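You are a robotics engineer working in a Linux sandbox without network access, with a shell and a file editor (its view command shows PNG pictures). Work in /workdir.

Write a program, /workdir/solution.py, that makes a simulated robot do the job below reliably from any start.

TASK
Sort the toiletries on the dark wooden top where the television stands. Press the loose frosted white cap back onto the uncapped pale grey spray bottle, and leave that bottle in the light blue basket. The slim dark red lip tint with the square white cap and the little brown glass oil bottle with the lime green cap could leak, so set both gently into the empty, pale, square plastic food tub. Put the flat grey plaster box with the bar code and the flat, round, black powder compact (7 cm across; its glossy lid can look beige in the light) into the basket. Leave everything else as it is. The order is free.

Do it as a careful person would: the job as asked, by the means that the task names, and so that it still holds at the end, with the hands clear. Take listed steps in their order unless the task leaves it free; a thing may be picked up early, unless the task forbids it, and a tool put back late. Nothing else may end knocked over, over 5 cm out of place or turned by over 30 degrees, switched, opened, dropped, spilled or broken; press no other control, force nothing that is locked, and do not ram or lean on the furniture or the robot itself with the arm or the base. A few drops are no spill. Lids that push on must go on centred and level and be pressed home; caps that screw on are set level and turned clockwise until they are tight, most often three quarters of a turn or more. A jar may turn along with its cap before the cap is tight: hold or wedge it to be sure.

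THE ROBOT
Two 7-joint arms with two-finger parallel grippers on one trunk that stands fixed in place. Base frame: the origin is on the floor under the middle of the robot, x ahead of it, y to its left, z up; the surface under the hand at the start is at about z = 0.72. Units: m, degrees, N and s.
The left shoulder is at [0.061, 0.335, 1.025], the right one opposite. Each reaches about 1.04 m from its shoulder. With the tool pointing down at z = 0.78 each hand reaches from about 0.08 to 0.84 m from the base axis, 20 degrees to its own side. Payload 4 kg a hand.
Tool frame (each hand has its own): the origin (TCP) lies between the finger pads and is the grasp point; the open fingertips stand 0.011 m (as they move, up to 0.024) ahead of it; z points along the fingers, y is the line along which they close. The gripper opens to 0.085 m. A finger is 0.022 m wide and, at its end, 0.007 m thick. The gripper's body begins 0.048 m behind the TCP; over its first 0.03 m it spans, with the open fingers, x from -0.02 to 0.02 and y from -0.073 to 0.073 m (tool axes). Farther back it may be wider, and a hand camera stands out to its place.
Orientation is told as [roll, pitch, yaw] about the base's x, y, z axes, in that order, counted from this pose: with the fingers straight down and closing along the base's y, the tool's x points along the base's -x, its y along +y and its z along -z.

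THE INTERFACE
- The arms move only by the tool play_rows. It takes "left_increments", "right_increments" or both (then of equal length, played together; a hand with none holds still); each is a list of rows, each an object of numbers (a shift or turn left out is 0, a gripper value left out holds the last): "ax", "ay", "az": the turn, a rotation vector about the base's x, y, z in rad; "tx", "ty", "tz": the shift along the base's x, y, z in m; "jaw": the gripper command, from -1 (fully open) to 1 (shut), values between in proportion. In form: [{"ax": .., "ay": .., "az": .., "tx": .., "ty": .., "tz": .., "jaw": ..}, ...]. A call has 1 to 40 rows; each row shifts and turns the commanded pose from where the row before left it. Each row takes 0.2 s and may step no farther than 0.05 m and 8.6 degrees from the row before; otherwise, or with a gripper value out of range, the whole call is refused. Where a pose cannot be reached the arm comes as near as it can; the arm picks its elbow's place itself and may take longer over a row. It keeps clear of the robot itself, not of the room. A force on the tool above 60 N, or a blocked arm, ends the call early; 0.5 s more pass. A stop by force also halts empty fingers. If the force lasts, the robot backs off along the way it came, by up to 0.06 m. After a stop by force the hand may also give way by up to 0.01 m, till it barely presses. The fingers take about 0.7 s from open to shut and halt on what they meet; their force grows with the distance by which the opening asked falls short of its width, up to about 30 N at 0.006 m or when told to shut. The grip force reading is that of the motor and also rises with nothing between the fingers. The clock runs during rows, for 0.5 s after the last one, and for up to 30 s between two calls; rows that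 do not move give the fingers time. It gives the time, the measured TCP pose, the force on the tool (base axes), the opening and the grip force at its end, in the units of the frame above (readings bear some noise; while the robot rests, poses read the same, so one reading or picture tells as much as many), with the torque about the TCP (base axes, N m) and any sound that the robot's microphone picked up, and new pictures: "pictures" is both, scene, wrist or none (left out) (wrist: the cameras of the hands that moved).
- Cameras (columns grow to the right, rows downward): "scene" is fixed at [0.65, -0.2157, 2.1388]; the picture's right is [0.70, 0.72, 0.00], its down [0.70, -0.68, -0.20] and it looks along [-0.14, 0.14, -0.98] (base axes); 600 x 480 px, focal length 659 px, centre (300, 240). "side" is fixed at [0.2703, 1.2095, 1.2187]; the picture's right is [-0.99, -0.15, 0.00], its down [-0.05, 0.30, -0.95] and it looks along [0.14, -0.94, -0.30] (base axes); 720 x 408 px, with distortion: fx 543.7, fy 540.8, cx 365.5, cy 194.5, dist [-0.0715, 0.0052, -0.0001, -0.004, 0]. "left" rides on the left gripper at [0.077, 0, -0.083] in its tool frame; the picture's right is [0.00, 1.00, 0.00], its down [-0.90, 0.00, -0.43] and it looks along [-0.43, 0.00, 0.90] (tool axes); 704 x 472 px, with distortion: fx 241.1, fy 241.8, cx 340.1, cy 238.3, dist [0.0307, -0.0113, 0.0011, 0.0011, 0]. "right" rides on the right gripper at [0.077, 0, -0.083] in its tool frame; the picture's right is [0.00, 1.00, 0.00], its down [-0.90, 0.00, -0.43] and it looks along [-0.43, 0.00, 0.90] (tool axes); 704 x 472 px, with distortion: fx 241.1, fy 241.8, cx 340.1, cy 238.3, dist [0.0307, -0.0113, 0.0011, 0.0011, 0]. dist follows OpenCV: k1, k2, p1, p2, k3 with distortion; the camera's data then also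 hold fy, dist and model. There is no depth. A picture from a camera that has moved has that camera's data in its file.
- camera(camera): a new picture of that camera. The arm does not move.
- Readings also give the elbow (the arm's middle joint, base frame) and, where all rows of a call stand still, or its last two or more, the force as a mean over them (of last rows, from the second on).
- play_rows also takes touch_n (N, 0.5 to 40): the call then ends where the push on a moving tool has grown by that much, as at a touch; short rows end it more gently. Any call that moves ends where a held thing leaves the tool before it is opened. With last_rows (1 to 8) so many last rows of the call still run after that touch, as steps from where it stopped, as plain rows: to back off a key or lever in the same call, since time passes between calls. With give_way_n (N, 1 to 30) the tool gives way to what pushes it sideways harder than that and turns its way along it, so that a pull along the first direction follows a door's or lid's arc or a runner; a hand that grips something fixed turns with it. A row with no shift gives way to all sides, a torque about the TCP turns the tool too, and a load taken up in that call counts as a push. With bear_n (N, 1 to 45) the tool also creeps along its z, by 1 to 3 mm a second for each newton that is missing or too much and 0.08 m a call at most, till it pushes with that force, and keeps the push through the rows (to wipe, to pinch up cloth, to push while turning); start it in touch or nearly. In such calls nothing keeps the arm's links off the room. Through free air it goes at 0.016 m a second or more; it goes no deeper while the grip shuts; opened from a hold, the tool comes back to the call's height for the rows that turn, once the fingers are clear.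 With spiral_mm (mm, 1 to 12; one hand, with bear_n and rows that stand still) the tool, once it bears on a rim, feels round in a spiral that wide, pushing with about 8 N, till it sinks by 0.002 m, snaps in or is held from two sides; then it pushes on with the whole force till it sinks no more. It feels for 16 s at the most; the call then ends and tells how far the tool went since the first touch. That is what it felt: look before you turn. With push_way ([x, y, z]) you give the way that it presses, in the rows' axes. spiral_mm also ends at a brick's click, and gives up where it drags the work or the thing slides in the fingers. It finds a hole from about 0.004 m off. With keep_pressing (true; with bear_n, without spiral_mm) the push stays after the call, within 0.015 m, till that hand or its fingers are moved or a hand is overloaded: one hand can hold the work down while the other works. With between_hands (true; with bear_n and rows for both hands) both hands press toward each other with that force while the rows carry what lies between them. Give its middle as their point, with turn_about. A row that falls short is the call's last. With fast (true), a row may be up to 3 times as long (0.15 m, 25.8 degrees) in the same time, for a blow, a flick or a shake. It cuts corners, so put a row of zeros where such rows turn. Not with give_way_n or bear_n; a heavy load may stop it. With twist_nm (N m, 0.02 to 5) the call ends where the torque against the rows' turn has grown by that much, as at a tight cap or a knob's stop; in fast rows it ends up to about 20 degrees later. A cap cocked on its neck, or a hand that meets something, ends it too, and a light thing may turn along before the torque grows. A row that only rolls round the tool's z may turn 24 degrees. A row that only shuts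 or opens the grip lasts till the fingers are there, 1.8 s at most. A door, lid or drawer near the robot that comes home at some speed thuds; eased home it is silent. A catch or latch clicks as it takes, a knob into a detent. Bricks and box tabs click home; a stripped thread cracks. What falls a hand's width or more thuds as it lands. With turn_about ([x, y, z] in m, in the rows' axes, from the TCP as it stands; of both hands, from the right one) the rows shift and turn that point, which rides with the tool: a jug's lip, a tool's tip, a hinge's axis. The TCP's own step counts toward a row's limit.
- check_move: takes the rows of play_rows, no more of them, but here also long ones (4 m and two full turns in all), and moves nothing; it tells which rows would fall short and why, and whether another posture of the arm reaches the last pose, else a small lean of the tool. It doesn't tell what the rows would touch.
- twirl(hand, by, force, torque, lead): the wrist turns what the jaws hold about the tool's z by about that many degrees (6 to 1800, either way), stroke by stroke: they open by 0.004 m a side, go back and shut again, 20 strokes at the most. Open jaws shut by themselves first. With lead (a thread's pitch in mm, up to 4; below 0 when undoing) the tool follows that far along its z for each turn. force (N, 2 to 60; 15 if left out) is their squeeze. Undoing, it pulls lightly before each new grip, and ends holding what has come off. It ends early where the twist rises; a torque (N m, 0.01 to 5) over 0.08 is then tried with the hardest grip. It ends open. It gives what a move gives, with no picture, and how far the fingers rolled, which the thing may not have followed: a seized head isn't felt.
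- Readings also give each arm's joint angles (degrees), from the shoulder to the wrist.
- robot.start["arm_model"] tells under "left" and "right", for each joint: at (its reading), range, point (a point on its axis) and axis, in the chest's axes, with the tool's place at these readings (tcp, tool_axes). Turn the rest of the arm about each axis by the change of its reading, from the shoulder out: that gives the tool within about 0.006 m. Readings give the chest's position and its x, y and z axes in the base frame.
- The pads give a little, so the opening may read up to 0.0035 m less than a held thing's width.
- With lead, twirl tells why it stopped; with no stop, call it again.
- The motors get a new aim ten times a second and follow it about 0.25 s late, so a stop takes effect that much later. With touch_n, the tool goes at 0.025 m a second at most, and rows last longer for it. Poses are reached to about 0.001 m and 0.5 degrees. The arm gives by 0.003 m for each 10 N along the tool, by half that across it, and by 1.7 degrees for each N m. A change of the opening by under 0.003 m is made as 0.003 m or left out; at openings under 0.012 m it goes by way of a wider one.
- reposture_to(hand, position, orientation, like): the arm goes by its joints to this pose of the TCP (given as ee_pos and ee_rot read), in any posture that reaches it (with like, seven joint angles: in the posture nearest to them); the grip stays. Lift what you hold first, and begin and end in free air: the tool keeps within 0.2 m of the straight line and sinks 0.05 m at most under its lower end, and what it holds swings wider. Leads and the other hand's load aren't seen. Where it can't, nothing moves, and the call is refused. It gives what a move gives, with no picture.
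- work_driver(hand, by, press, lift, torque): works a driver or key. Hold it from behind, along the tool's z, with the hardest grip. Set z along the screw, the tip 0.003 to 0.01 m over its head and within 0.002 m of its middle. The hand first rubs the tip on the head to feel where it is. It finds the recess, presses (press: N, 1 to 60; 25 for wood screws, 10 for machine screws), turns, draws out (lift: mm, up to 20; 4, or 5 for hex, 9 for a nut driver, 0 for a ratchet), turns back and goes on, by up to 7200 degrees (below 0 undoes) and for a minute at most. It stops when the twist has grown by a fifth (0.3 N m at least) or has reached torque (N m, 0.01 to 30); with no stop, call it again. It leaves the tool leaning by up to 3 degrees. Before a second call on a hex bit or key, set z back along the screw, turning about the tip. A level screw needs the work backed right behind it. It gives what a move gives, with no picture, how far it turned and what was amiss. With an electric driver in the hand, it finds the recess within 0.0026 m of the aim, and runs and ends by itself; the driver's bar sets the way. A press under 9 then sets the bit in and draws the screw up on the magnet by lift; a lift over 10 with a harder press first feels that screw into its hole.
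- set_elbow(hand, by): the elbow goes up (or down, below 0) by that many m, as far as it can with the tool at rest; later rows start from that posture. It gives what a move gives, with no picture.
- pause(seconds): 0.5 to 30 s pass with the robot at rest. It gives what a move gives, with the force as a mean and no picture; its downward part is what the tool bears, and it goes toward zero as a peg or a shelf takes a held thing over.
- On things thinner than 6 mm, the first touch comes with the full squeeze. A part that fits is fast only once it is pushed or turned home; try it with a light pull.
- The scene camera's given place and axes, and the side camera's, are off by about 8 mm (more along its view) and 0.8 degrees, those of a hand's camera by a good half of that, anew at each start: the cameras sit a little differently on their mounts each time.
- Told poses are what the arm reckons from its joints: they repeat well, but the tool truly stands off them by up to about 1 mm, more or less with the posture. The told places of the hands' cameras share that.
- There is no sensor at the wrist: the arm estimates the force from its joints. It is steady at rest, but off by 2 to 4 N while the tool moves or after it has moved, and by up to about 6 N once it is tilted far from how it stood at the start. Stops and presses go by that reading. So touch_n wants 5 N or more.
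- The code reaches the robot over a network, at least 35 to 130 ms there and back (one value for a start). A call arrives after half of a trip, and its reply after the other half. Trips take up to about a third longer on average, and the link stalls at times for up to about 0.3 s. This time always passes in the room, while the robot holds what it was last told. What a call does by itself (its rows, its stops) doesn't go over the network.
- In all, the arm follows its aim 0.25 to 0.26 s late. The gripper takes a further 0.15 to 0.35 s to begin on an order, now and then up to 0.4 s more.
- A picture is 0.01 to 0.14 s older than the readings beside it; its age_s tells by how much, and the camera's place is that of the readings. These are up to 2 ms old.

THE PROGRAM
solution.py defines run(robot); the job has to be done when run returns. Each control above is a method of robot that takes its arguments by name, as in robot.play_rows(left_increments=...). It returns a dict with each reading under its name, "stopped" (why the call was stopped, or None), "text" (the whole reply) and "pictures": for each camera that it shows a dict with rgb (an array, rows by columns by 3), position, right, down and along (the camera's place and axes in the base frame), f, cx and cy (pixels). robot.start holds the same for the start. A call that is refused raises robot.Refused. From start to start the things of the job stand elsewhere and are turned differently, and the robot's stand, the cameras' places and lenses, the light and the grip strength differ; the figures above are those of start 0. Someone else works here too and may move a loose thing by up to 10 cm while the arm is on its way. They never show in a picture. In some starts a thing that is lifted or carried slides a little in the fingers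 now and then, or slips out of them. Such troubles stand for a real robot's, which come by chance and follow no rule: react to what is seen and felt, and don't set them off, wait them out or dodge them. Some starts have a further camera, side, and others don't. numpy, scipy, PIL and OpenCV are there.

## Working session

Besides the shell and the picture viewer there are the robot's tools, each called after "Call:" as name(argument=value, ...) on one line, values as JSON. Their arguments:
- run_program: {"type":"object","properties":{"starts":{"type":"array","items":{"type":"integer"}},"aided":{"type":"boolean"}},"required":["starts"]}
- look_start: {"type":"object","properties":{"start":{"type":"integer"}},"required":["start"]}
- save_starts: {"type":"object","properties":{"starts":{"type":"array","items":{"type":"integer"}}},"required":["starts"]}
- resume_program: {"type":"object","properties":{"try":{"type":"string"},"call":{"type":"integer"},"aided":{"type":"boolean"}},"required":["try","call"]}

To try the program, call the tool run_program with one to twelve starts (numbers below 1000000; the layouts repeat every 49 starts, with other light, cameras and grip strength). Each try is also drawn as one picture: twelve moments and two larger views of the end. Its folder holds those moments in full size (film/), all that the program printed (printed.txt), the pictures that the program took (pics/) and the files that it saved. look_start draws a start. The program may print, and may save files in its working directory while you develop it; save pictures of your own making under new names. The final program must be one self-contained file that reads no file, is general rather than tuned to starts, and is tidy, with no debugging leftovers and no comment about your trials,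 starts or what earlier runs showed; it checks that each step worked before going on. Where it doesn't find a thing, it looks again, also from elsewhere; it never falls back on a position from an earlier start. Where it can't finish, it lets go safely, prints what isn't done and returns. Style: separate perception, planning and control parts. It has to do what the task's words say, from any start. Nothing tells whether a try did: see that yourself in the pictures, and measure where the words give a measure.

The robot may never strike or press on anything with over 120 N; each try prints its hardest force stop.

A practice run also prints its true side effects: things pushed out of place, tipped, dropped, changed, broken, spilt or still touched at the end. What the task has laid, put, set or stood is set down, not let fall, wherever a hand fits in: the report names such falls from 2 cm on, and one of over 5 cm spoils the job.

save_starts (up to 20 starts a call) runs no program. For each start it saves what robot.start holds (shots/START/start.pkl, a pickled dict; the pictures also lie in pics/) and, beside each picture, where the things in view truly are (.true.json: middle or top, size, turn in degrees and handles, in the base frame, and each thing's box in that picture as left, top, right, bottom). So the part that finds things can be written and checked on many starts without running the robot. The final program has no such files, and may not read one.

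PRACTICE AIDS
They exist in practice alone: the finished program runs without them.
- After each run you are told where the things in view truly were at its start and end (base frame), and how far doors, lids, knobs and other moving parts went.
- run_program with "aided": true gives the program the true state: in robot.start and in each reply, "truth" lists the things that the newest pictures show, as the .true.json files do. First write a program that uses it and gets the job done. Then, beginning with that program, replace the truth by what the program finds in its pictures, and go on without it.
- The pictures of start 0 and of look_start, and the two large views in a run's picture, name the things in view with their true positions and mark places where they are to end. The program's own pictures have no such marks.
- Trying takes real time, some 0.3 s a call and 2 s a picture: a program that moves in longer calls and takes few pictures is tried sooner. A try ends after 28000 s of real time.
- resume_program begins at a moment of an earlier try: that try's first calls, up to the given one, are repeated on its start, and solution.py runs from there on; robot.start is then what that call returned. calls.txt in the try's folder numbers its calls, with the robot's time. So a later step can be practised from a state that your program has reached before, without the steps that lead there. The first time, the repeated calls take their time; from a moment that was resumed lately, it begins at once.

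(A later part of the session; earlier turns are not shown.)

```bash
cd /workdir; cat src/e_job.py
```

```text
# ======================================================================================
# The job
# ======================================================================================

ATTEMPTS = 4
SURE = 0.5              # the least score at which a sighting counts where the thing is expected
FOUND = 0.6             # the least score at which it counts anywhere else
STILL = 0.006           # a thing that is seen farther than this from its place has been moved


class Workplace:
    """The arms and what they know of the room: getting about and looking round."""

    def __init__(self, robot):
        self.arms = {side: Arm(robot, side) for side in HANDS}
        pictures = robot.start["pictures"]
        views = [View(side, pictures[side], arm.pose, arm.opening) for side, arm in self.arms.items()]
        views.append(View("scene", pictures["scene"]))
        self.room = Room(find_front_edge(views))
        self.middle = find_blue_patch(views, self.room.edge)
        self.surveys = 0
        self.handled = set()

    @property
    def sides(self):
        """The arms whose cameras are known well enough to work by."""
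        return [side for side, arm in self.arms.items() if arm.mount_error is not None]

    def travel(self, arm, end):
        rise, across, sink = plan_path(self.room, arm.side, arm.pose, end, arm.opening, arm.roll, arm.hold)
        if np.linalg.norm(rise.p[-1] - arm.pose.p) > 0.003:
            arm.follow(rise, 2)
        arm.follow(across)
        if np.linalg.norm(end.p - across.p[-1]) > 0.003:
            arm.follow(sink, 2)
        arm.raise_elbow()

    def park(self, arm, others=()):
        """Bring an arm to rest, clear of the other one's way through these tool poses."""
        other = self.arms[other_side(arm.side)]
        for parking in plan_parking(self.room, arm.side, arm.pose, [other.pose, *others])[:6]:
            with suppress(OutOfReach):
                if np.linalg.norm(parking.p - arm.pose.p) > 0.03 or arm.wound_up:
                    self.travel(arm, parking)
                if arm.wound_up:
                    arm.unwind()
                return

    def make_way(self, arm, tools):
        self.park(self.arms[other_side(arm.side)], tools)

    def get_ready(self):
        """Bring both hands level to the front of the top, where it is safe to turn them."""
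        for arm in self.arms.values():
            depth = self.room.depth(arm.pose.p)
            if depth > 0.04:
                arm.go(arm.pose.shifted((0.03 - depth) * self.room.edge.R[:, 0]), 4)
        for arm in self.arms.values():
            if arm.wound_up:
                self.park(arm)

    def take_pictures(self, span):
        """Pictures of the top from a row of places along its edge, which differ from survey to survey."""
        room, views = self.room, []
        for side, stations in plan_stations(room, HANDS, self.middle, span).items():
            arm, own = self.arms[side], []
            tools = [plan_survey_view(room, side, along, n) for n, along in enumerate(stations, self.surveys)]
            tools = [tool for tool in tools if tool is not None]
            self.make_way(arm, tools)
            arm.open_to(FULL_OPENING)
            for tool in tools:
                with suppress(OutOfReach):
                    self.travel(arm, tool)
                    own.append(arm.picture())
            if arm.mount_error is None:
                arm.mount_error = find_mount_error(own)
            if arm.mount_error is not None:
                for view in own:
                    view.remount(arm.mount_error)
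                views += own
        self.surveys += 1
        if not views:
            raise Trouble("the top could not be seen")
        return views

    def survey(self, wanted):
        """Look the whole top over, find the wanted things on it and measure the relief of the rest."""
        room = self.room
        span = 0.6 if self.surveys and any(thing not in room.things for thing in wanted) else 0.48
        views = self.take_pictures(span)
        room.edge = find_front_edge(views)
        coarse, fine = (room.strip(self.middle, span + 0.22, 0.38, cell) for cell in (0.003, 0.0015))
        wall = find_wall(views, coarse)
        if wall is None:
            raise Trouble("the television could not be seen")
        reachable = np.arange(fine.shape[0])[:, None] < 2 * np.resize(wall.repeat(2), fine.shape[1]) - 8
        for thing in wanted:
            self.locate(thing, views, fine, reachable)
        room.set_relief(coarse, find_relief(views, coarse), wall)
        if BASKET in room.things:
            self.middle = room.along(room.things[BASKET].p)

    def locate(self, thing, views, grid, within=True):
        """Note where these pictures show a thing, or that they don't; tells which."""
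        room = self.room
        if thing in room.things and self.confirm(thing, views_of(room.things[thing].p, views)):
            return True
        room.things.pop(thing, None)
        if thing in self.handled and GOALS[thing] is BASKET and BASKET in room.things:
            seen = sighting_in_basket(thing, room.things[BASKET], views)
            if seen and seen.score > SURE:
                top = seen.pose.p + thing.height * seen.pose.R[:, 2]
                room.things[thing] = Pose(top - thing.height * UP, about_z(seen.pose.yaw))
                return True
        found = sightings(thing, views, grid, TOP + FLOOR / 2, within)
        if found and found[0].score > FOUND:
            pose = found[0].pose
            foot = TOP if thing.rim else room.foot_height(pose.p)
            room.things[thing] = fit_outline(thing, Pose(at_height(pose.p, foot), pose.R), views)[0]
        return thing in room.things

    def confirm(self, thing, views):
        """Whether the pictures show the thing about where it was; if so, its pose is put right."""
        last = self.room.things[thing]
        seen = examine(thing, last, views, reach=0.004)
        if seen.support < SURE or level_distance(seen.pose.p, last.p) > STILL:
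            return False
        self.room.things[thing] = seen.pose
        return True

    def look(self, arm):
        """A picture of the room. A held thing is checked for having slid in the fingers, and masked."""
        view = arm.picture()
        if arm.hold:
            thing = arm.hold.thing
            seen = sighting_in_fingers(thing, arm.load, view)
            if seen.support > SURE and np.linalg.norm(seen.pose.p - arm.load.p) > 0.002:
                arm.hold = arm.hold.found_at(arm.pose, seen.pose)
            foot = load_points(thing)
            view.hide(arm.load.apply(np.vstack([foot, foot + thing.height * UP])), 4)
        return view

    def glances(self, arm, thing, count, distance, axes=None):
        """So many pictures of the place where a thing should be, with the hand turned to these axes."""
        target, views = self.room.things[thing].p + thing.height * UP, []
        axes = arm.pose.R if axes is None else axes
        for tool in islice(plan_glances(self.room, arm.side, axes, target, distance, arm.opening, arm.hold), 8):
            with suppress(OutOfReach):
                self.travel(arm, tool)
                views.append(self.look(arm))
            if len(views) == count:
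                break
        if not views:
            raise Trouble(f"no place from which to see the {thing.name}")
        return views

    def look_around(self, arm, thing, count=3):
        """Find a thing again from a few places above where it was, and with it what belongs in it."""
        room, last = self.room, self.room.things[thing]
        views = self.glances(arm, thing, count, 0.22)
        grid = Grid.around(last.p, 0.14 + thing.top[0] / 2, 0.0015)
        near = np.linalg.norm((grid.places(0.0) - last.p)[..., :2], axis=-1) < 0.16
        held = arm.hold.thing if arm.hold else None
        contents = [t for t in room.things if thing is TUB and t not in (TUB, held) and room.contains(TUB, room.things[t].p)]
        for other in (thing, *contents):
            if not self.locate(other, views, grid, near):
                raise Trouble(f"the {other.name} is not where it should be")
        if thing is BASKET and level_distance(last.p, room.things[BASKET].p) > STILL:
            raise Trouble("the basket has been moved")


class Job:
    """The steps of the job, each with its check."""

    def __init__(self, robot):
        self.place = Workplace(robot)
        self.room, self.arms = self.place.room, self.place.arms
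        self.capped = False

    def cap_is_over(self, height):
        """Whether the cap is known to be on the bottle, no more than this far above its seat."""
        cap, bottle = self.room.things.get(CAP), self.room.things.get(BOTTLE)
        return bool(cap and bottle) and level_distance(cap.p, bottle.p) < 0.01 and cap.p[2] - bottle.p[2] < CAP_SEAT + height

    def is_done(self, thing):
        if thing is CAP:
            return self.capped
        return thing in self.room.things and self.room.contains(GOALS[thing], self.room.things[thing].p)

    def in_sight(self):
        """The things that a survey can find: not those that others may cover by now."""
        covered = [thing for thing, goal in GOALS.items() if goal is not TUB and self.is_done(thing)]
        if self.cap_is_over(0.03):
            covered.append(BOTTLE)
        return [thing for thing in THINGS if thing not in covered]

    def reach_for(self, arm, hold, pose):
        """Bring the open fingers down round a thing, looking on the way; False if it has been moved."""
        thing, room = hold.thing, self.room
        tool = hold.tool_at(pose)
        over = pose.p[2] + thing.height - tool.p[2] + fingertip(hold.wide) + 0.012
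        self.place.travel(arm, tool.shifted((over + 0.04) * UP))
        arm.open_to(hold.wide)
        for above in (over, 0.0, None):
            before = room.things[thing]
            if not self.place.confirm(thing, [arm.picture()]):
                return False
            tool = room.things[thing] @ before.inverse() @ tool
            if above is None:
                return True
            arm.settle(Pose(at_height(tool.p, arm.pose.p[2]), tool.R), 0.0008)
            if arm.lower_to(tool.p[2] + above, 0.004) and arm.pose.p[2] > tool.p[2] + 0.003:
                return False

    def take(self, thing):
        """Pick the thing up; gives the arm that holds it."""
        room = self.room
        for _ in range(3):
            side, hold, pose, goal = plan_grasp(room, thing, goal_spots(room, thing), self.place.sides)
            arm = self.arms[side]
            self.place.make_way(arm, [hold.tool_at(pose), hold.tool_at(goal)])
            room.things[thing] = pose
            if self.reach_for(arm, hold, pose):
                arm.grip(hold)
                self.place.handled.add(thing)
                self.place.confirm(thing, [arm.picture()])
                arm.hold = hold.found_at(arm.pose, room.things[thing])
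                return arm
            self.place.look_around(arm, thing)
        raise Trouble(f"the fingers did not get round the {thing.name}")

    def aim(self, arm):
        """Carry the held thing near its goal and look at that; gives the pose in which to leave it."""
        thing, room = arm.hold.thing, self.room
        goal = GOALS[thing]
        for _ in range(3):
            pose, _ = plan_place(room, arm.side, arm.hold, goal_spots(room, thing))
            if pose is None:
                raise Trouble(f"no room for the {thing.name}")
            before = room.things[goal]
            views = self.place.glances(arm, goal, 1, 0.13 + goal.top[0] / 2, arm.hold.tool_at(pose).R)
            if self.place.confirm(goal, views):
                return room.things[goal] @ before.inverse() @ pose
            self.place.look_around(arm, goal)
        raise Trouble(f"the {goal.name} is not seen in the same place twice")

    def set_down(self, arm, pose, above, soft=False):
        """Lower the held thing from so high above this pose; whether it comes to bear about there.

        Soft, light things are pushed aside before they can be felt, so it sinks into those only a little.
        """
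        tool = arm.hold.tool_at(pose)
        self.place.travel(arm, tool.shifted(above * UP))
        arm.settle(tool.shifted(above * UP), 0.0007)
        touched = arm.lower_to(tool.p[2] + 0.012, 0.004) or arm.lower_to(tool.p[2] - (0.013 if soft else 0.04))
        return (touched or soft) and arm.pose.p[2] < tool.p[2] + 0.025

    def release(self, arm):
        """Let go of what is held, and rise clear of it."""
        hold, pose = arm.hold, arm.load
        self.room.things[hold.thing] = Pose(pose.p, about_z(pose.yaw))
        arm.open_to(hold.loose)
        arm.go(arm.pose.shifted((pose.p[2] + hold.thing.height + 0.04 - arm.pose.p[2]) * UP))

    def put(self, thing):
        """Move a thing into its container, and see that it is there."""
        arm, goal = self.take(thing), GOALS[thing]
        for _ in range(3):
            pose = self.aim(arm)
            if self.set_down(arm, pose, max(TOP + goal.height - pose.p[2], 0.0) + 0.025, soft=goal is BASKET):
                break
        else:
            raise Trouble(f"the {thing.name} does not come to bear in the {goal.name}")
        self.release(arm)
        self.place.look_around(arm, TUB if goal is TUB else thing, 2)
        if not self.is_done(thing):
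            raise Trouble(f"the {thing.name} did not stay in the {goal.name}")

    def hook_cap(self, arm, seat):
        """Lower the held cap onto the collar, and hook it over that if it catches; whether it went down."""
        collar = seat.shifted((COLLAR - CAP_SEAT) * UP)
        if not self.set_down(arm, collar, 0.032) or arm.load.p[2] > collar.p[2] + 0.008:
            return False
        if arm.load.p[2] > collar.p[2] - 0.006:
            collar = Pose(at_height(collar.p, max(arm.load.p[2], collar.p[2] - 0.002)), collar.R)
            costs = hook_costs(self.room, arm.side, arm.hold, seat)
            tools = arm.hold.tool_at(collar @ hook(1 if costs[0] < costs[1] else -1))
            arm.go(arm.hold.tool_at(collar.shifted(0.008 * UP)))
            arm.settle(tools[0], 0.0006)
            arm.feel_along(tools[1:])
            arm.lower_to(arm.hold.tool_at(collar).p[2] - 0.015)
        return arm.load.p[2] < collar.p[2] - 0.006

    def seat_cap(self):
        """Bring the cap down over the bottle's collar, trying a little to either side if it does not go."""
        arm = self.take(CAP)
        for aside in (0.0, 0.0, 0.002, -0.002):
            seat = self.aim(arm)
            if self.hook_cap(arm, seat.shifted(aside * seat.R[:, 1])):
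                self.release(arm)
                self.room.things[CAP] = seat
                return
            arm.go(arm.hold.tool_at(Pose(arm.load.p + 0.04 * UP, seat.R)))
        raise Trouble("the cap does not go over the bottle's collar")

    def press_cap(self):
        """Press the cap home with the shut fingertips, unless it stands too high to be over the collar."""
        cap = self.room.things[CAP]
        side, tool = plan_press(self.room, self.place.sides, cap.p + CAP.height * UP)
        arm = self.arms[side]
        self.place.make_way(arm, [tool])
        self.place.travel(arm, tool.shifted(0.04 * UP))
        arm.open_to(0.0)
        arm.snapped = False
        arm.settle(tool.shifted(0.018 * UP))
        if not arm.lower_to(tool.p[2] - 0.008):
            raise Trouble("the cap is no longer on the bottle")
        too_high = arm.pose.p[2] - tool.p[2]
        if too_high > 0.007:
            self.room.things[CAP] = cap.shifted(too_high * UP)
        else:
            self.capped = arm.press_until_snap(48)
        arm.go(arm.pose.shifted(0.05 * UP))
        if not self.capped:
            raise Trouble("the cap did not snap on")

    def do(self, thing):
        for needed in (thing, GOALS[thing]):
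            if needed not in self.room.things:
                raise Trouble(f"the {needed.name} was not found")
        if thing is not CAP:
            self.put(thing)
            return
        if not self.cap_is_over(0.004):
            self.seat_cap()
        self.press_cap()

    def put_aside(self, arm):
        """Stand the held thing on the top again."""
        failed = []
        while arm.hold and len(failed) < 6:
            pose, _ = plan_place(self.room, arm.side, arm.hold, spare_spots(self.room, arm.hold.thing, failed))
            if pose is None:
                return
            failed.append(pose.p)
            with suppress(Trouble):
                if self.set_down(arm, pose, 0.06):
                    self.release(arm)

    def clear_hands(self):
        """Set down what is held, and bring both arms to rest."""
        for arm in sorted(self.arms.values(), key=lambda arm: arm.pose.p[2]):
            self.put_aside(arm)
            with suppress(Trouble):
                self.place.park(arm)

    def run(self):
        """Work through the steps, looking the top over again after each trouble; gives what is not done."""
        tries, troubles, unsure = dict.fromkeys(GOALS, 0), {}, True
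        with suppress(Trouble):
            self.place.get_ready()
        while todo := [thing for thing in GOALS if not self.is_done(thing) and tries[thing] < ATTEMPTS]:
            thing = min(todo, key=lambda thing: tries[thing] // 2)
            tries[thing] += 1
            try:
                if unsure:
                    self.place.survey(self.in_sight())
                    unsure = False
                if not self.is_done(thing):
                    self.do(thing)
            except Trouble as trouble:
                troubles[thing], unsure = trouble, True
                self.clear_hands()
                if any(arm.hold for arm in self.arms.values()):
                    break
        self.clear_hands()
        return {thing: troubles.get(thing, "not tried") for thing in GOALS if not self.is_done(thing)}


def run(robot):
    job = Job(robot)
    undone = job.run()
    for thing, trouble in undone.items():
        print(f"Not done: {thing.name} {'onto' if thing is CAP else 'into'} the {GOALS[thing].name} ({trouble})")
    if not undone:
        print("The bottle is capped and all four things are in their containers.")
```

```bash
cd /workdir; cat src/c_planning.py
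```

```text
# ======================================================================================
# Planning: reach, clearance and paths
# ======================================================================================

SHOULDERS = {"left": np.array([0.06, 0.33, 1.025]), "right": np.array([0.06, -0.33, 1.025])}
UPPER_ARM, FOREARM, WRIST_TO_TCP = 0.4208, 0.3143, 0.3095
HEADINGS = np.arange(0.0, 360.0, 10.0)
PATH_STEP, PATH_TURN = 0.01, 2.0


def tool_axes(heading, lean):
    """Fingers down with the camera toward `heading`, then the tips swung that way by `lean`."""
    heading, lean = np.broadcast_arrays(heading, np.radians(lean))
    ahead, cos, sin = way(heading), np.cos(lean)[..., None], np.sin(lean)[..., None]
    x, z = cos * ahead + sin * UP, sin * ahead - cos * UP
    return np.stack([x, np.cross(z, x), z], -1)


def posture(side, tool):
    """With the elbow up: the wrist's distance from the shoulder, its three angles and the elbow."""
    fingers = tool.R[..., 2]
    to_wrist = tool.p - WRIST_TO_TCP * fingers - SHOULDERS[side]
    reach, out = np.linalg.norm(to_wrist, axis=-1), unit(to_wrist)
    hinge = unit(np.cross(UP, out))
    cos = np.clip((UPPER_ARM ** 2 + reach ** 2 - FOREARM ** 2) / (2 * UPPER_ARM * reach), -1, 1)[..., None]
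    elbow = UPPER_ARM * (cos * out + np.sqrt(1 - cos ** 2) * np.cross(out, hinge))
    forearm = unit(to_wrist - elbow)
    wrist_hinge = unit(np.cross(forearm, fingers))
    bend = np.degrees(np.arccos(np.clip(np.sum(forearm * fingers, -1), -1, 1)))
    return (reach, signed_angle(hinge, wrist_hinge, forearm), bend,
            signed_angle(-wrist_hinge, tool.R[..., 1], fingers), elbow + SHOULDERS[side])


def strain(side, tool):
    """About 0 in an easy posture, growing toward the joints' ends, infinite beyond them."""
    reach, twist, bend, roll, _ = posture(side, tool)
    twist, roll = np.abs(twist), np.abs(roll)
    cost = (ramp(reach, 0.64, 0.72) ** 2 + 2 * ramp(reach, 0.42, 0.3) ** 2 + 2 * ramp(bend, 45, 15) ** 2
            + ramp(bend, 85, 110) ** 2 + ramp(twist, 20, 75) ** 2 + 2 * ramp(roll, 80, 160) ** 2)
    possible = (reach > 0.3) & (reach < 0.722) & (bend > 15) & (bend < 110) & (twist < 75) & (roll < 160)
    return np.where(possible, cost, np.inf)


def working_strain(side, tools, lift=0.07):
    """The strain at these poses and above them, and the cost of getting in the other arm's way."""
    from_other = np.linalg.norm((tools.p - SHOULDERS[other_side(side)])[..., :2], axis=-1)
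    return np.maximum(strain(side, tools), strain(side, tools.shifted(lift * UP))) + 4 * ramp(from_other, 0.48, 0.3)


@lru_cache(None)
def hand_balls(opening):
    """Centres and radii of balls, in the tool frame, that stand for the hand and its camera."""
    balls = []
    for half, corners in hand_links(opening):
        for a, b in zip(corners, corners[1:] + corners[:1]):
            n = int(np.ceil(np.hypot(a[0] - b[0], a[1] - b[1]) / 0.011))
            balls += [(x, *c, 0.0) for c in np.linspace(a, b, n, endpoint=False) for x in (-half, 0, half)]
    balls += [(0.0, 0.0, z, 0.047) for z in np.arange(-0.115, -0.34, -0.035)]
    balls += [(0.082, 0.0, -0.095, 0.032), (0.05, 0.0, -0.125, 0.03), (0.065, 0.0, -0.175, 0.04)]
    return np.array(balls)[:, :3], np.array(balls)[:, 3]


def load_points(thing):
    """Points round the foot of a thing, in its own frame."""
    return np.vstack([outline(*thing.footprint, 0.008)[0], np.zeros(3)])


def distance_to(thing, pose, points):
    """Signed distance to a thing and the space under it; of a container, only the wall counts."""
    local = (points - pose.p) @ pose.R
    across, above = outside(thing, local), local[..., 2] - thing.height
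    if thing.rim:
        across = np.maximum(across, WALL_SLOPE * np.minimum(above, 0) - thing.rim - across)
    return np.hypot(np.maximum(across, 0), np.maximum(above, 0)) + np.minimum(np.maximum(across, above), 0)


class Room:
    """What is known of the room: the top's edge, the things of the job and the relief of the rest.

    Until there is a relief, only the space high above the front of the top counts as free.
    """

    def __init__(self, edge):
        self.edge = edge
        self.things = {}
        self.grid = self.relief = self.distances = None

    def depth(self, points):
        return (points - self.edge.p) @ self.edge.R[:, 0]

    def along(self, points):
        return (points - self.edge.p) @ self.edge.R[:, 1]

    def strip(self, middle, span, depth, cell):
        """A grid from just before the edge to this depth, and `span` to both sides of `middle`."""
        corner = Pose(np.array([-0.045, middle - span, 0.0]), np.eye(3))
        return Grid(self.edge @ corner, (round((depth + 0.045) / cell), round(2 * span / cell)), cell)

    def set_relief(self, grid, relief, wall):
        """Keep the relief without the things of the job, which may move, and with the wall."""
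        places = grid.places(TOP)
        relief = np.where(self.depth(places) > -0.02, relief, TOP)
        taken_out = np.zeros(grid.shape, bool)
        for thing, pose in self.things.items():
            across = outside(thing, (places - pose.p) @ pose.R)
            own = (across < 0.008) & (relief < pose.p[2] + thing.height + 0.015)
            taken_out |= own & (across > -thing.rim - 0.009) if thing.rim else own
        relief[taken_out] = TOP
        relief = np.where(ndimage.maximum_filter(taken_out, 7), ndimage.grey_opening(relief, 3), relief)
        parts, _ = ndimage.label(relief > TOP + 0.02, np.ones((3, 3)))
        relief[(parts > 0) & (np.bincount(parts.ravel())[parts] < 20)] = TOP
        relief[np.arange(grid.shape[0])[:, None] >= wall] = np.inf
        levels = np.arange(TOP, TOP + 0.25, grid.cell)
        solid = (relief[..., None] > levels - grid.cell / 2) & (relief[..., None] > TOP + 0.0075)
        distances = ndimage.distance_transform_edt(~solid) - ndimage.distance_transform_edt(solid)
        self.grid, self.relief = grid, relief
        self.distances = (grid.cell * (distances - 0.5 * np.sign(distances))).astype(np.float32)

    def foot_height(self, point):
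        """The height of the floor that a thing at this point stands on."""
        return TOP + FLOOR * any(self.contains(container, point) for container in (BASKET, TUB))

    def contains(self, container, point):
        pose = self.things.get(container)
        return pose is not None and outside(container, (point - pose.p) @ pose.R) < 0

    def surface(self, points):
        """The height of whatever lies under these points, the containers aside."""
        heights = ndimage.map_coordinates(self.relief, np.moveaxis(self.grid.index(points), -1, 0),
                                          order=0, mode="nearest")
        for thing, pose in self.things.items():
            if not thing.rim:
                top = pose.p + thing.height * pose.R[:, 2]
                covered = outside(thing, (points - top) * [1, 1, 0] @ about_z(pose.yaw)) < 0.004
                heights = np.where(covered, np.maximum(heights, top[2]), heights)
        return heights

    def gaps(self, points, ignore=()):
        """The distance of each point from everything but the bare top."""
        if self.distances is None:
            return np.minimum(0.2 - self.depth(points), points[..., 2] - TOP - 0.14)
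        cells = [*np.moveaxis(self.grid.index(points), -1, 0), (points[..., 2] - TOP) / self.grid.cell]
        gaps = ndimage.map_coordinates(self.distances, cells, order=1, mode="nearest")
        flat = points.reshape(-1, 3)
        low, high = flat.min(0), flat.max(0)
        for thing, pose in self.things.items():
            near = np.linalg.norm(np.clip(pose.p, low, high) - pose.p) < thing.height + thing.footprint[0] / 2 + 0.04
            if near and thing not in ignore:
                gaps = np.minimum(gaps, distance_to(thing, pose, points))
        return gaps

    def hand_gaps(self, tools, opening, ignore=()):
        """The least distance of the fingers, and of the rest of the hand, from the room."""
        centres, radii = hand_balls(round(opening, 3))
        points = tools.apply(centres)
        gaps = self.gaps(points, ignore) - radii
        gaps[points[..., 2] - radii < TOP + 0.001] = -1.0
        fingers = centres[:, 2] > -0.035
        return gaps[..., fingers].min(-1), gaps[..., ~fingers].min(-1)

    def clearance(self, tools, opening, hold):
        """The least distance of the hand, and of what it holds, from the room."""
        ignore = (hold.thing,) if hold else ()
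        gap = np.minimum(*self.hand_gaps(tools, opening, ignore))
        if hold:
            foot = (tools @ hold.pose).apply(load_points(hold.thing))
            gap = np.minimum(gap, np.minimum(self.gaps(foot, ignore), foot[..., 2] - TOP).min(-1))
        return gap

    def crowding(self, tools, opening, ignore=()):
        """0 where the hand has plenty of room, growing as it gets tight, infinite where it would touch."""
        fingers, body = self.hand_gaps(tools, opening, ignore)
        cost = 3 * ramp(fingers, 0.014, 0.0) ** 2 + 4 * ramp(body, 0.025, 0.0) ** 2
        return np.where((fingers > 0.0005) & (body > 0.003), cost, np.inf)


def cheapest(costs, extra, limit=np.inf):
    """The index and total of the least cost + extra(indices), asking `extra` as seldom as can be."""
    order, best = np.argsort(costs), None
    for i in range(0, len(order), 48):
        batch = order[i:i + 48][costs[order[i:i + 48]] < limit]
        if not len(batch):
            break
        totals = costs[batch] + extra(batch)
        if totals.min() < limit:
            best, limit = batch[totals.argmin()], totals.min()
    return best, limit


def straight(side, start, end, roll=None):
    """Poses in small steps from start to end, turning the way that keeps the wrist in its range."""
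    swing_axis = np.cross(start.R[:, 2], end.R[:, 2])
    swing = unit(swing_axis) * np.arctan2(np.linalg.norm(swing_axis), start.R[:, 2] @ end.R[:, 2])
    turn = signed_angle(Rotation.from_rotvec(swing).apply(start.R[:, 1]), end.R[:, 1], end.R[:, 2])
    if roll is None:
        roll = posture(side, start)[3]
    if abs(turn) > 5:
        turn += 360 * np.round((posture(side, end)[3] - roll - turn) / 360)
    n = int(max(1, np.ceil(np.linalg.norm(end.p - start.p) / PATH_STEP),
                np.ceil(np.hypot(turn, np.degrees(np.linalg.norm(swing))) / PATH_TURN)))
    part = np.arange(1, n + 1)[:, None] / n
    turns = Rotation.from_rotvec(part * swing) * Rotation.from_rotvec(part * start.R[:, 2] * np.radians(turn))
    return Pose(start.p + part * (end.p - start.p), turns.as_matrix() @ start.R)


def taut(heights):
    """The lowest curve over these heights that has no dips."""
    hull = [0]
    for i in range(1, len(heights)):
        while len(hull) > 1 and ((heights[hull[-1]] - heights[hull[-2]]) * (i - hull[-2])
                                 <= (heights[i] - heights[hull[-2]]) * (hull[-1] - hull[-2])):
            hull.pop()
        hull.append(i)
    return np.interp(np.arange(len(heights)), hull, heights[hull])


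def plan_path(room, side, start, end, opening, roll=None, hold=None, margin=0.02):
    """Legs from start to end: straight up, across as low as is safe, and straight down."""
    line = straight(side, start, end, roll)
    line = Pose(np.vstack([start.p, line.p]), np.concatenate([start.R[None], line.R]))
    clearance = partial(room.clearance, opening=opening, hold=hold)
    if clearance(line[-1:])[0] < 0:
        raise OutOfReach(f"no room for the {side} hand")
    arch = np.sin(np.linspace(0, np.pi, len(line.p)))[:, None] ** 0.7 if len(line.p) > 2 else 0.0
    for bulge in (0.0, 0.03, 0.06, 0.1, 0.15):
        base = line.shifted(-bulge * np.nan_to_num(arch) * room.edge.R[:, 0])
        low, high = np.zeros(len(base.p)), np.maximum(TOP + 0.33 - base.p[:, 2], 0)
        most = clearance(base.shifted(high[:, None] * UP))
        if most.min() < min(0.015, most[0], max(most[-1], 0.004)) - 0.001:
            continue
        wanted = np.minimum(margin, most - 0.001)
        high[clearance(base) >= wanted] = 0.0
        for _ in range(6):
            half = (low + high) / 2
            clear = clearance(base.shifted(half[:, None] * UP)) >= wanted
            low, high = np.where(clear, low, half), np.where(clear, half, high)
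        across = base.shifted((taut(ndimage.maximum_filter1d(high, 3) + base.p[:, 2]) - base.p[:, 2])[:, None] * UP)
        reach = posture(side, across)[0]
        if reach.min() > 0.26 and reach.max() < 0.732:
            return straight(side, start, across[0]), refined(across), straight(side, across[-1], end)
    raise OutOfReach(f"no free way for the {side} hand")


def refined(path):
    """The same path from its second pose on, with poses put in where its steps are long."""
    parts = [(path.p[i - 1] + (path.p[i] - path.p[i - 1]) * k / n, path.R[i])
             for i in range(1, len(path.p))
             for n in [max(1, int(np.ceil(np.linalg.norm(path.p[i] - path.p[i - 1]) / 0.012)))]
             for k in range(1, n + 1)]
    return Pose(*map(np.array, zip(*parts)))


def plan_view(room, side, camera_place, target, heading, limit=3.0):
    """The tool pose that shows the target best from about this place; None if there is none."""
    headings, leans, pulls = (a.ravel() for a in np.meshgrid(HEADINGS, np.arange(5.0, 56, 8), [0, 0.04, 0.08, 0.12]))
    axes = tool_axes(headings, leans)
    places = camera_place + pulls[:, None] * unit((SHOULDERS[side] - camera_place) * [1, 1, 0])
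    tools = Pose(places - axes @ CAMERA_MOUNT.p, axes)
    seen = (tools @ CAMERA_MOUNT).inverse().apply(target[None])[:, 0]
    across, down = seen[:, 0] / seen[:, 2], seen[:, 1] / seen[:, 2]
    costs = (strain(side, tools) + 15 * pulls + 2 * across ** 2 + 4 * (down + 0.15) ** 2
             + 0.8 * (1 - way(headings) @ way(heading)))
    costs[(np.abs(across) > 0.8) | (down > 0.25) | (down < -0.7)] = np.inf
    best, _ = cheapest(costs, lambda i: np.where(np.minimum(*room.hand_gaps(tools[i], FULL_OPENING)) > 0.02,
                                                 0.0, np.inf), limit)
    return None if best is None else tools[best]


def plan_glances(room, side, axes, target, distance, opening, hold):
    """Tool poses with these axes, best first and some way apart, that show the target beyond the fingers."""
    across, down, scales = (a.ravel() for a in np.meshgrid(
        np.linspace(-0.6, 0.6, 9), np.linspace(-0.65, -0.15, 6), [0.85, 1.0, 1.2, 1.45, 1.7]))
    rays = unit(np.column_stack([across, down, np.ones(len(down))])) @ (axes @ CAMERA_MOUNT.R).T
    tools = Pose(target - distance * scales[:, None] * rays - axes @ CAMERA_MOUNT.p, np.tile(axes, (len(rays), 1, 1)))
    costs = working_strain(side, tools, 0.02) + across ** 2 + 4 * (down + 0.35) ** 2 + np.abs(scales - 1)
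    costs[room.clearance(tools, opening, hold) < 0.015] = np.inf
    while np.isfinite(costs.min()):
        best = tools[costs.argmin()]
        yield best
        costs[np.linalg.norm(tools.p - best.p, axis=1) < 0.25 * distance] = np.inf


def plan_stations(room, sides, middle, span):
    """For each arm, the places along the edge that it is to look from, the middle ones first."""
    alongs = middle + np.arange(-span, span + 0.01, 0.06)
    places = room.edge.apply(np.column_stack([np.full(len(alongs), 0.08), alongs, np.zeros(len(alongs))]))
    distances = {side: np.linalg.norm(places - SHOULDERS[side], axis=1) for side in sides}
    nearest, stations = np.min(list(distances.values()), 0), {}
    for side in sides:
        count = np.count_nonzero(distances[side] == nearest)
        if count >= 3:
            own = np.sort(alongs[np.argsort(distances[side] - nearest, kind="stable")[:max(count, 6)]])
            stations[side] = own if abs(own[0] - middle) <= abs(own[-1] - middle) else own[::-1]
    return stations


def plan_survey_view(room, side, along, number):
    """One of a row of viewing poses that zigzags along the edge."""
    depth = (0.04, 0.13)[number % 2]
    place, target = room.edge.apply(np.array([[depth, along, TOP + 0.31], [0.11 + depth / 2, along, TOP]]))
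    return plan_view(room, side, place, target, room.edge.yaw + (-35, 0, 35)[number % 3])


def skeleton(side, tools):
    """Points along the arm, from the shoulder to the TCP and the camera."""
    joints = [np.broadcast_to(SHOULDERS[side], tools.p.shape), posture(side, tools)[4],
              tools.p - WRIST_TO_TCP * tools.R[..., 2], tools.p, (tools @ CAMERA_MOUNT).p]
    return np.concatenate([np.linspace(a, b, 6, axis=-2) for a, b in zip(joints, joints[1:])], -2)


def plan_parking(room, side, now, others):
    """Resting poses high over or before the top's edge, best first: away from the other arm while
    its tool goes from one of the poses `others` to the next."""
    bearings, radii = (a.ravel() for a in np.meshgrid(np.arange(-110.0, 111, 10), [0.24, 0.3, 0.36, 0.42]))
    tools = Pose(SHOULDERS[side] + radii[:, None] * way(bearings), tool_axes(bearings, 0.0))
    other = other_side(side)
    swept = [skeleton(other, straight(other, a, b)[::-4]).reshape(-1, 3) for a, b in zip(others, others[1:] + others[-1:])]
    gap = cKDTree(np.vstack(swept)).query(skeleton(side, tools))[0].min(-1)
    depth, moved = room.depth(tools.p), np.linalg.norm(tools.p - now.p, axis=1)
    from_shoulder = np.linalg.norm((np.linspace(now.p, tools.p, 12) - SHOULDERS[side])[..., :2], axis=-1).min(0)
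    costs = 15 * ramp(gap, 0.28, 0.0) + 2 * ramp(depth, 0.0, 0.1) + 3 * np.abs(radii - 0.36) + moved + (moved > 0.03)
    off_trunk = (tools.p[:, 0] > 0.13) | (np.abs(tools.p[:, 1]) > 0.5)
    free = off_trunk & (from_shoulder > 0.2) & (depth < 0.09) & (np.minimum(*room.hand_gaps(tools, FULL_OPENING)) > 0.03)
    return [tools[i] for i in np.argsort(costs) if free[i]]


# ======================================================================================
# Planning: where to take hold, and where to put things
# ======================================================================================

@dataclass(frozen=True)
class Hold:
    """How a thing sits in the fingers."""
    thing: Thing
    width: float
    pose: Pose          # the thing's frame in the tool's

    @property
    def wide(self):
        return min(self.width + 2 * self.thing.play, FULL_OPENING)

    @property
    def tight(self):
        return self.width - self.thing.squeeze

    @property
    def loose(self):
        return self.width + 0.009

    def tool_at(self, thing_pose):
        return thing_pose @ self.pose.inverse()

    def found_at(self, tool, thing_pose):
        """This hold with the thing at the place where it was seen; the fingers keep it square."""
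        return replace(self, pose=Pose((tool.inverse() @ thing_pose).p, self.pose.R))


@dataclass(frozen=True)
class Spots:
    """Places for the foot of a thing, each with its cost."""
    places: np.ndarray
    costs: np.ndarray
    on_bottle: bool = False


def holds_for(thing):
    """The ways to hold a standing thing from above, each with its cost."""
    sides = [(0.0, thing.footprint[1])]
    if thing.symmetry == 180:
        sides.append((90.0, thing.footprint[0]))
    leans = (0.0, 8.0, 16.0, 24.0, 31.0, 38.0, 45.0, -10.0, -20.0)
    offsets = (0.0,) if thing.round else (0.0, 0.004, -0.004)
    for (heading, width), lean, offset, (rank, height) in product(sides, leans, offsets, enumerate(thing.grips)):
        axes = tool_axes(heading, lean)
        pad_end = np.array([offset - 0.004 * np.clip(lean / 20, -1, 1), 0.0, fingertip(width)])
        cost = 0.35 * rank + (lean / 30) ** 2 + 0.2 * (lean < 0) + 60 * abs(offset)
        yield Hold(thing, width, Pose(height * UP - axes @ pad_end, axes).inverse()), cost


def turned(places, yaws):
    """Upright poses for every pair of place and yaw."""
    axes = np.array([about_z(yaw) for yaw in yaws])
    return Pose(np.repeat(places, len(yaws), 0), np.tile(axes, (len(places), 1, 1)))


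def hook(side):
    """How the cap moves in its own frame, from over the collar's top, to slip over the collar.

    One side (1 or -1 along x) dips past the collar's edge and is drawn against it, which centres
    the cap; then the other side is let down.
    """
    keys = np.array([(0.003, 0.008, 14), (0.003, 0.0027, 14), (-0.002, 0.0027, 14), (-0.002, -0.003, 0), (0, -0.004, 0)])
    steps = [np.linspace(a, b, 5)[[1, 2, 3, 4, 4]] for a, b in zip(keys, keys[1:])]
    along, up, tilt = np.vstack([keys[0], *steps]).T
    return Pose(np.column_stack([side * along, np.zeros(len(up)), up]),
                Rotation.from_euler("y", side * tilt[:, None], degrees=True).as_matrix())


def hook_costs(room, side, hold, seats):
    """The cost of hooking the held cap on toward 1 and toward -1, for these poses of the seated cap."""
    tools = [hold.tool_at(seats.shifted((COLLAR - CAP_SEAT) * UP) @ hook(toward)[0]) for toward in (1, -1)]
    return [strain(side, tool) + room.crowding(tool, hold.width, (CAP, BOTTLE)) for tool in tools]


def plan_place(room, side, hold, spots, limit=np.inf):
    """The best pose to leave the held thing in, and its cost; no pose if there is none under the limit."""
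    poses = turned(spots.places, HEADINGS)
    tools = hold.tool_at(poses)

    def tightness(i):
        if spots.on_bottle:
            return room.crowding(tools[i], hold.loose, (CAP, BOTTLE)) + np.minimum(*hook_costs(room, side, hold, poses[i]))
        foot = poses[i].shifted(0.008 * UP).apply(load_points(hold.thing))
        fits = room.gaps(foot, (hold.thing,)).min(-1) > 0.002
        return np.where(fits, room.crowding(tools[i], hold.loose, (hold.thing,)), np.inf)

    best, cost = cheapest(np.repeat(spots.costs, len(HEADINGS)) + working_strain(side, tools), tightness, limit)
    return (None if best is None else poses[best]), cost


def plan_grasp(room, thing, spots, sides):
    """The arm, the hold and the turned pose of the thing that suit both taking and placing it."""
    pose = room.things[thing]
    poses = turned(pose.p[None], HEADINGS if thing.round else pose.yaw + np.arange(0, 360, thing.symmetry))
    options = []
    for side, (hold, cost) in product(sides, holds_for(thing)):
        tools = hold.tool_at(poses)
        best, cost = cheapest(cost + working_strain(side, tools), lambda i: room.crowding(tools[i], hold.wide, (thing,)))
        if best is not None:
            options.append((cost, side, hold, poses[best]))
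    choice, least = None, np.inf
    for cost, side, hold, pose in sorted(options, key=lambda option: option[0]):
        place, place_cost = plan_place(room, side, hold, spots, least - cost)
        if place is not None:
            choice, least = (side, hold, pose, place), cost + place_cost
    if choice is None:
        raise Trouble(f"no way to take and place the {thing.name}")
    return choice


def tub_spots(room, thing):
    """The four quarters of the tub's floor, those far from what stands there first."""
    places = room.things[TUB].apply(0.019 * way(np.arange(45.0, 360, 90)) + FLOOR * UP)
    others = [room.things[t].p for t in (OIL, TINT) if t is not thing and t in room.things]
    return Spots(places, sum((10 * ramp(np.linalg.norm(places - p, axis=1), 0.034, 0.02) for p in others), np.zeros(4)))


def basket_spots(room, thing):
    """Low places in the basket where a flat thing is borne by what lies there, with no hole to slide into."""
    basket, radius = room.things[BASKET], max(thing.top[:2]) / 2
    x, y = np.meshgrid(np.arange(-0.084, 0.085, 0.004), np.arange(-0.052, 0.053, 0.004))
    local = np.column_stack([x.ravel(), y.ravel(), np.zeros(x.size)])
    local = local[outside(BASKET, local) < -thing.top[1] / 2 - BASKET.rim - 0.008]
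    disc = np.vstack([r * way(np.arange(0.0, 360, 0.2 / r)) for r in np.arange(radius + 0.016, 0.002, -0.004)])
    places, heights = basket.apply(local), room.surface(basket.apply(local[:, None] + disc))
    under = np.linalg.norm(disc, axis=1) < radius + 0.001
    places[:, 2] = np.maximum(np.percentile(heights[:, under], 99, axis=1), TOP + FLOOR)
    off_wall = outside(BASKET, local[:, None] + disc) < -BASKET.rim - 0.012
    holes = np.mean(off_wall * ramp(places[:, 2:] - heights, 0.04, 0.07), axis=1)
    sticks_out = ramp(places[:, 2] - TOP - BASKET.height, -0.004, 0.004)
    costs = 150 * (places[:, 2] - TOP) + 30 * holes + 20 * sticks_out
    order = np.argsort(costs)[:120]
    return Spots(places[order], costs[order] - costs.min())


def goal_spots(room, thing):
    """Where the job wants this thing."""
    if GOALS[thing] is BOTTLE:
        return Spots(room.things[BOTTLE].p[None] + CAP_SEAT * UP, np.zeros(1), on_bottle=True)
    return tub_spots(room, thing) if GOALS[thing] is TUB else basket_spots(room, thing)


def spare_spots(room, thing, failed):
    """Places on the top at or near where a thing was taken from, and away from those that have failed."""
    origin = at_height(room.things[thing].p, TOP)
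    places = origin + np.vstack([np.zeros(3), *(r * way(np.arange(0.0, 360, 20)) for r in (0.04, 0.08, 0.12, 0.16))])
    costs = 30 * np.linalg.norm(places - origin, axis=1)
    costs[1:][room.depth(places[1:]) < 0.03 + thing.footprint[0] / 2] = np.inf
    for i, place in enumerate(places):
        if room.foot_height(place) > TOP or any(level_distance(place, spot) < 0.05 for spot in failed):
            costs[i] = np.inf
    return Spots(places, costs)


def plan_press(room, sides, top):
    """The arm and pose in which shut fingertips rest on this point from above."""
    headings, leans = (a.ravel() for a in np.meshgrid(HEADINGS, [0.0, 6.0, 12.0]))
    axes = tool_axes(headings, leans)
    tools = Pose(top - fingertip(0.0) * axes[..., 2], axes)
    options = [(cheapest(working_strain(side, tools) + leans / 3,
                         lambda i: room.crowding(tools[i], 0.0, (CAP, BOTTLE))), side) for side in sides]
    (best, _), side = min(options, key=lambda option: option[0][1])
    if best is None:
        raise Trouble("no way to press the cap")
    return side, tools[best]
```

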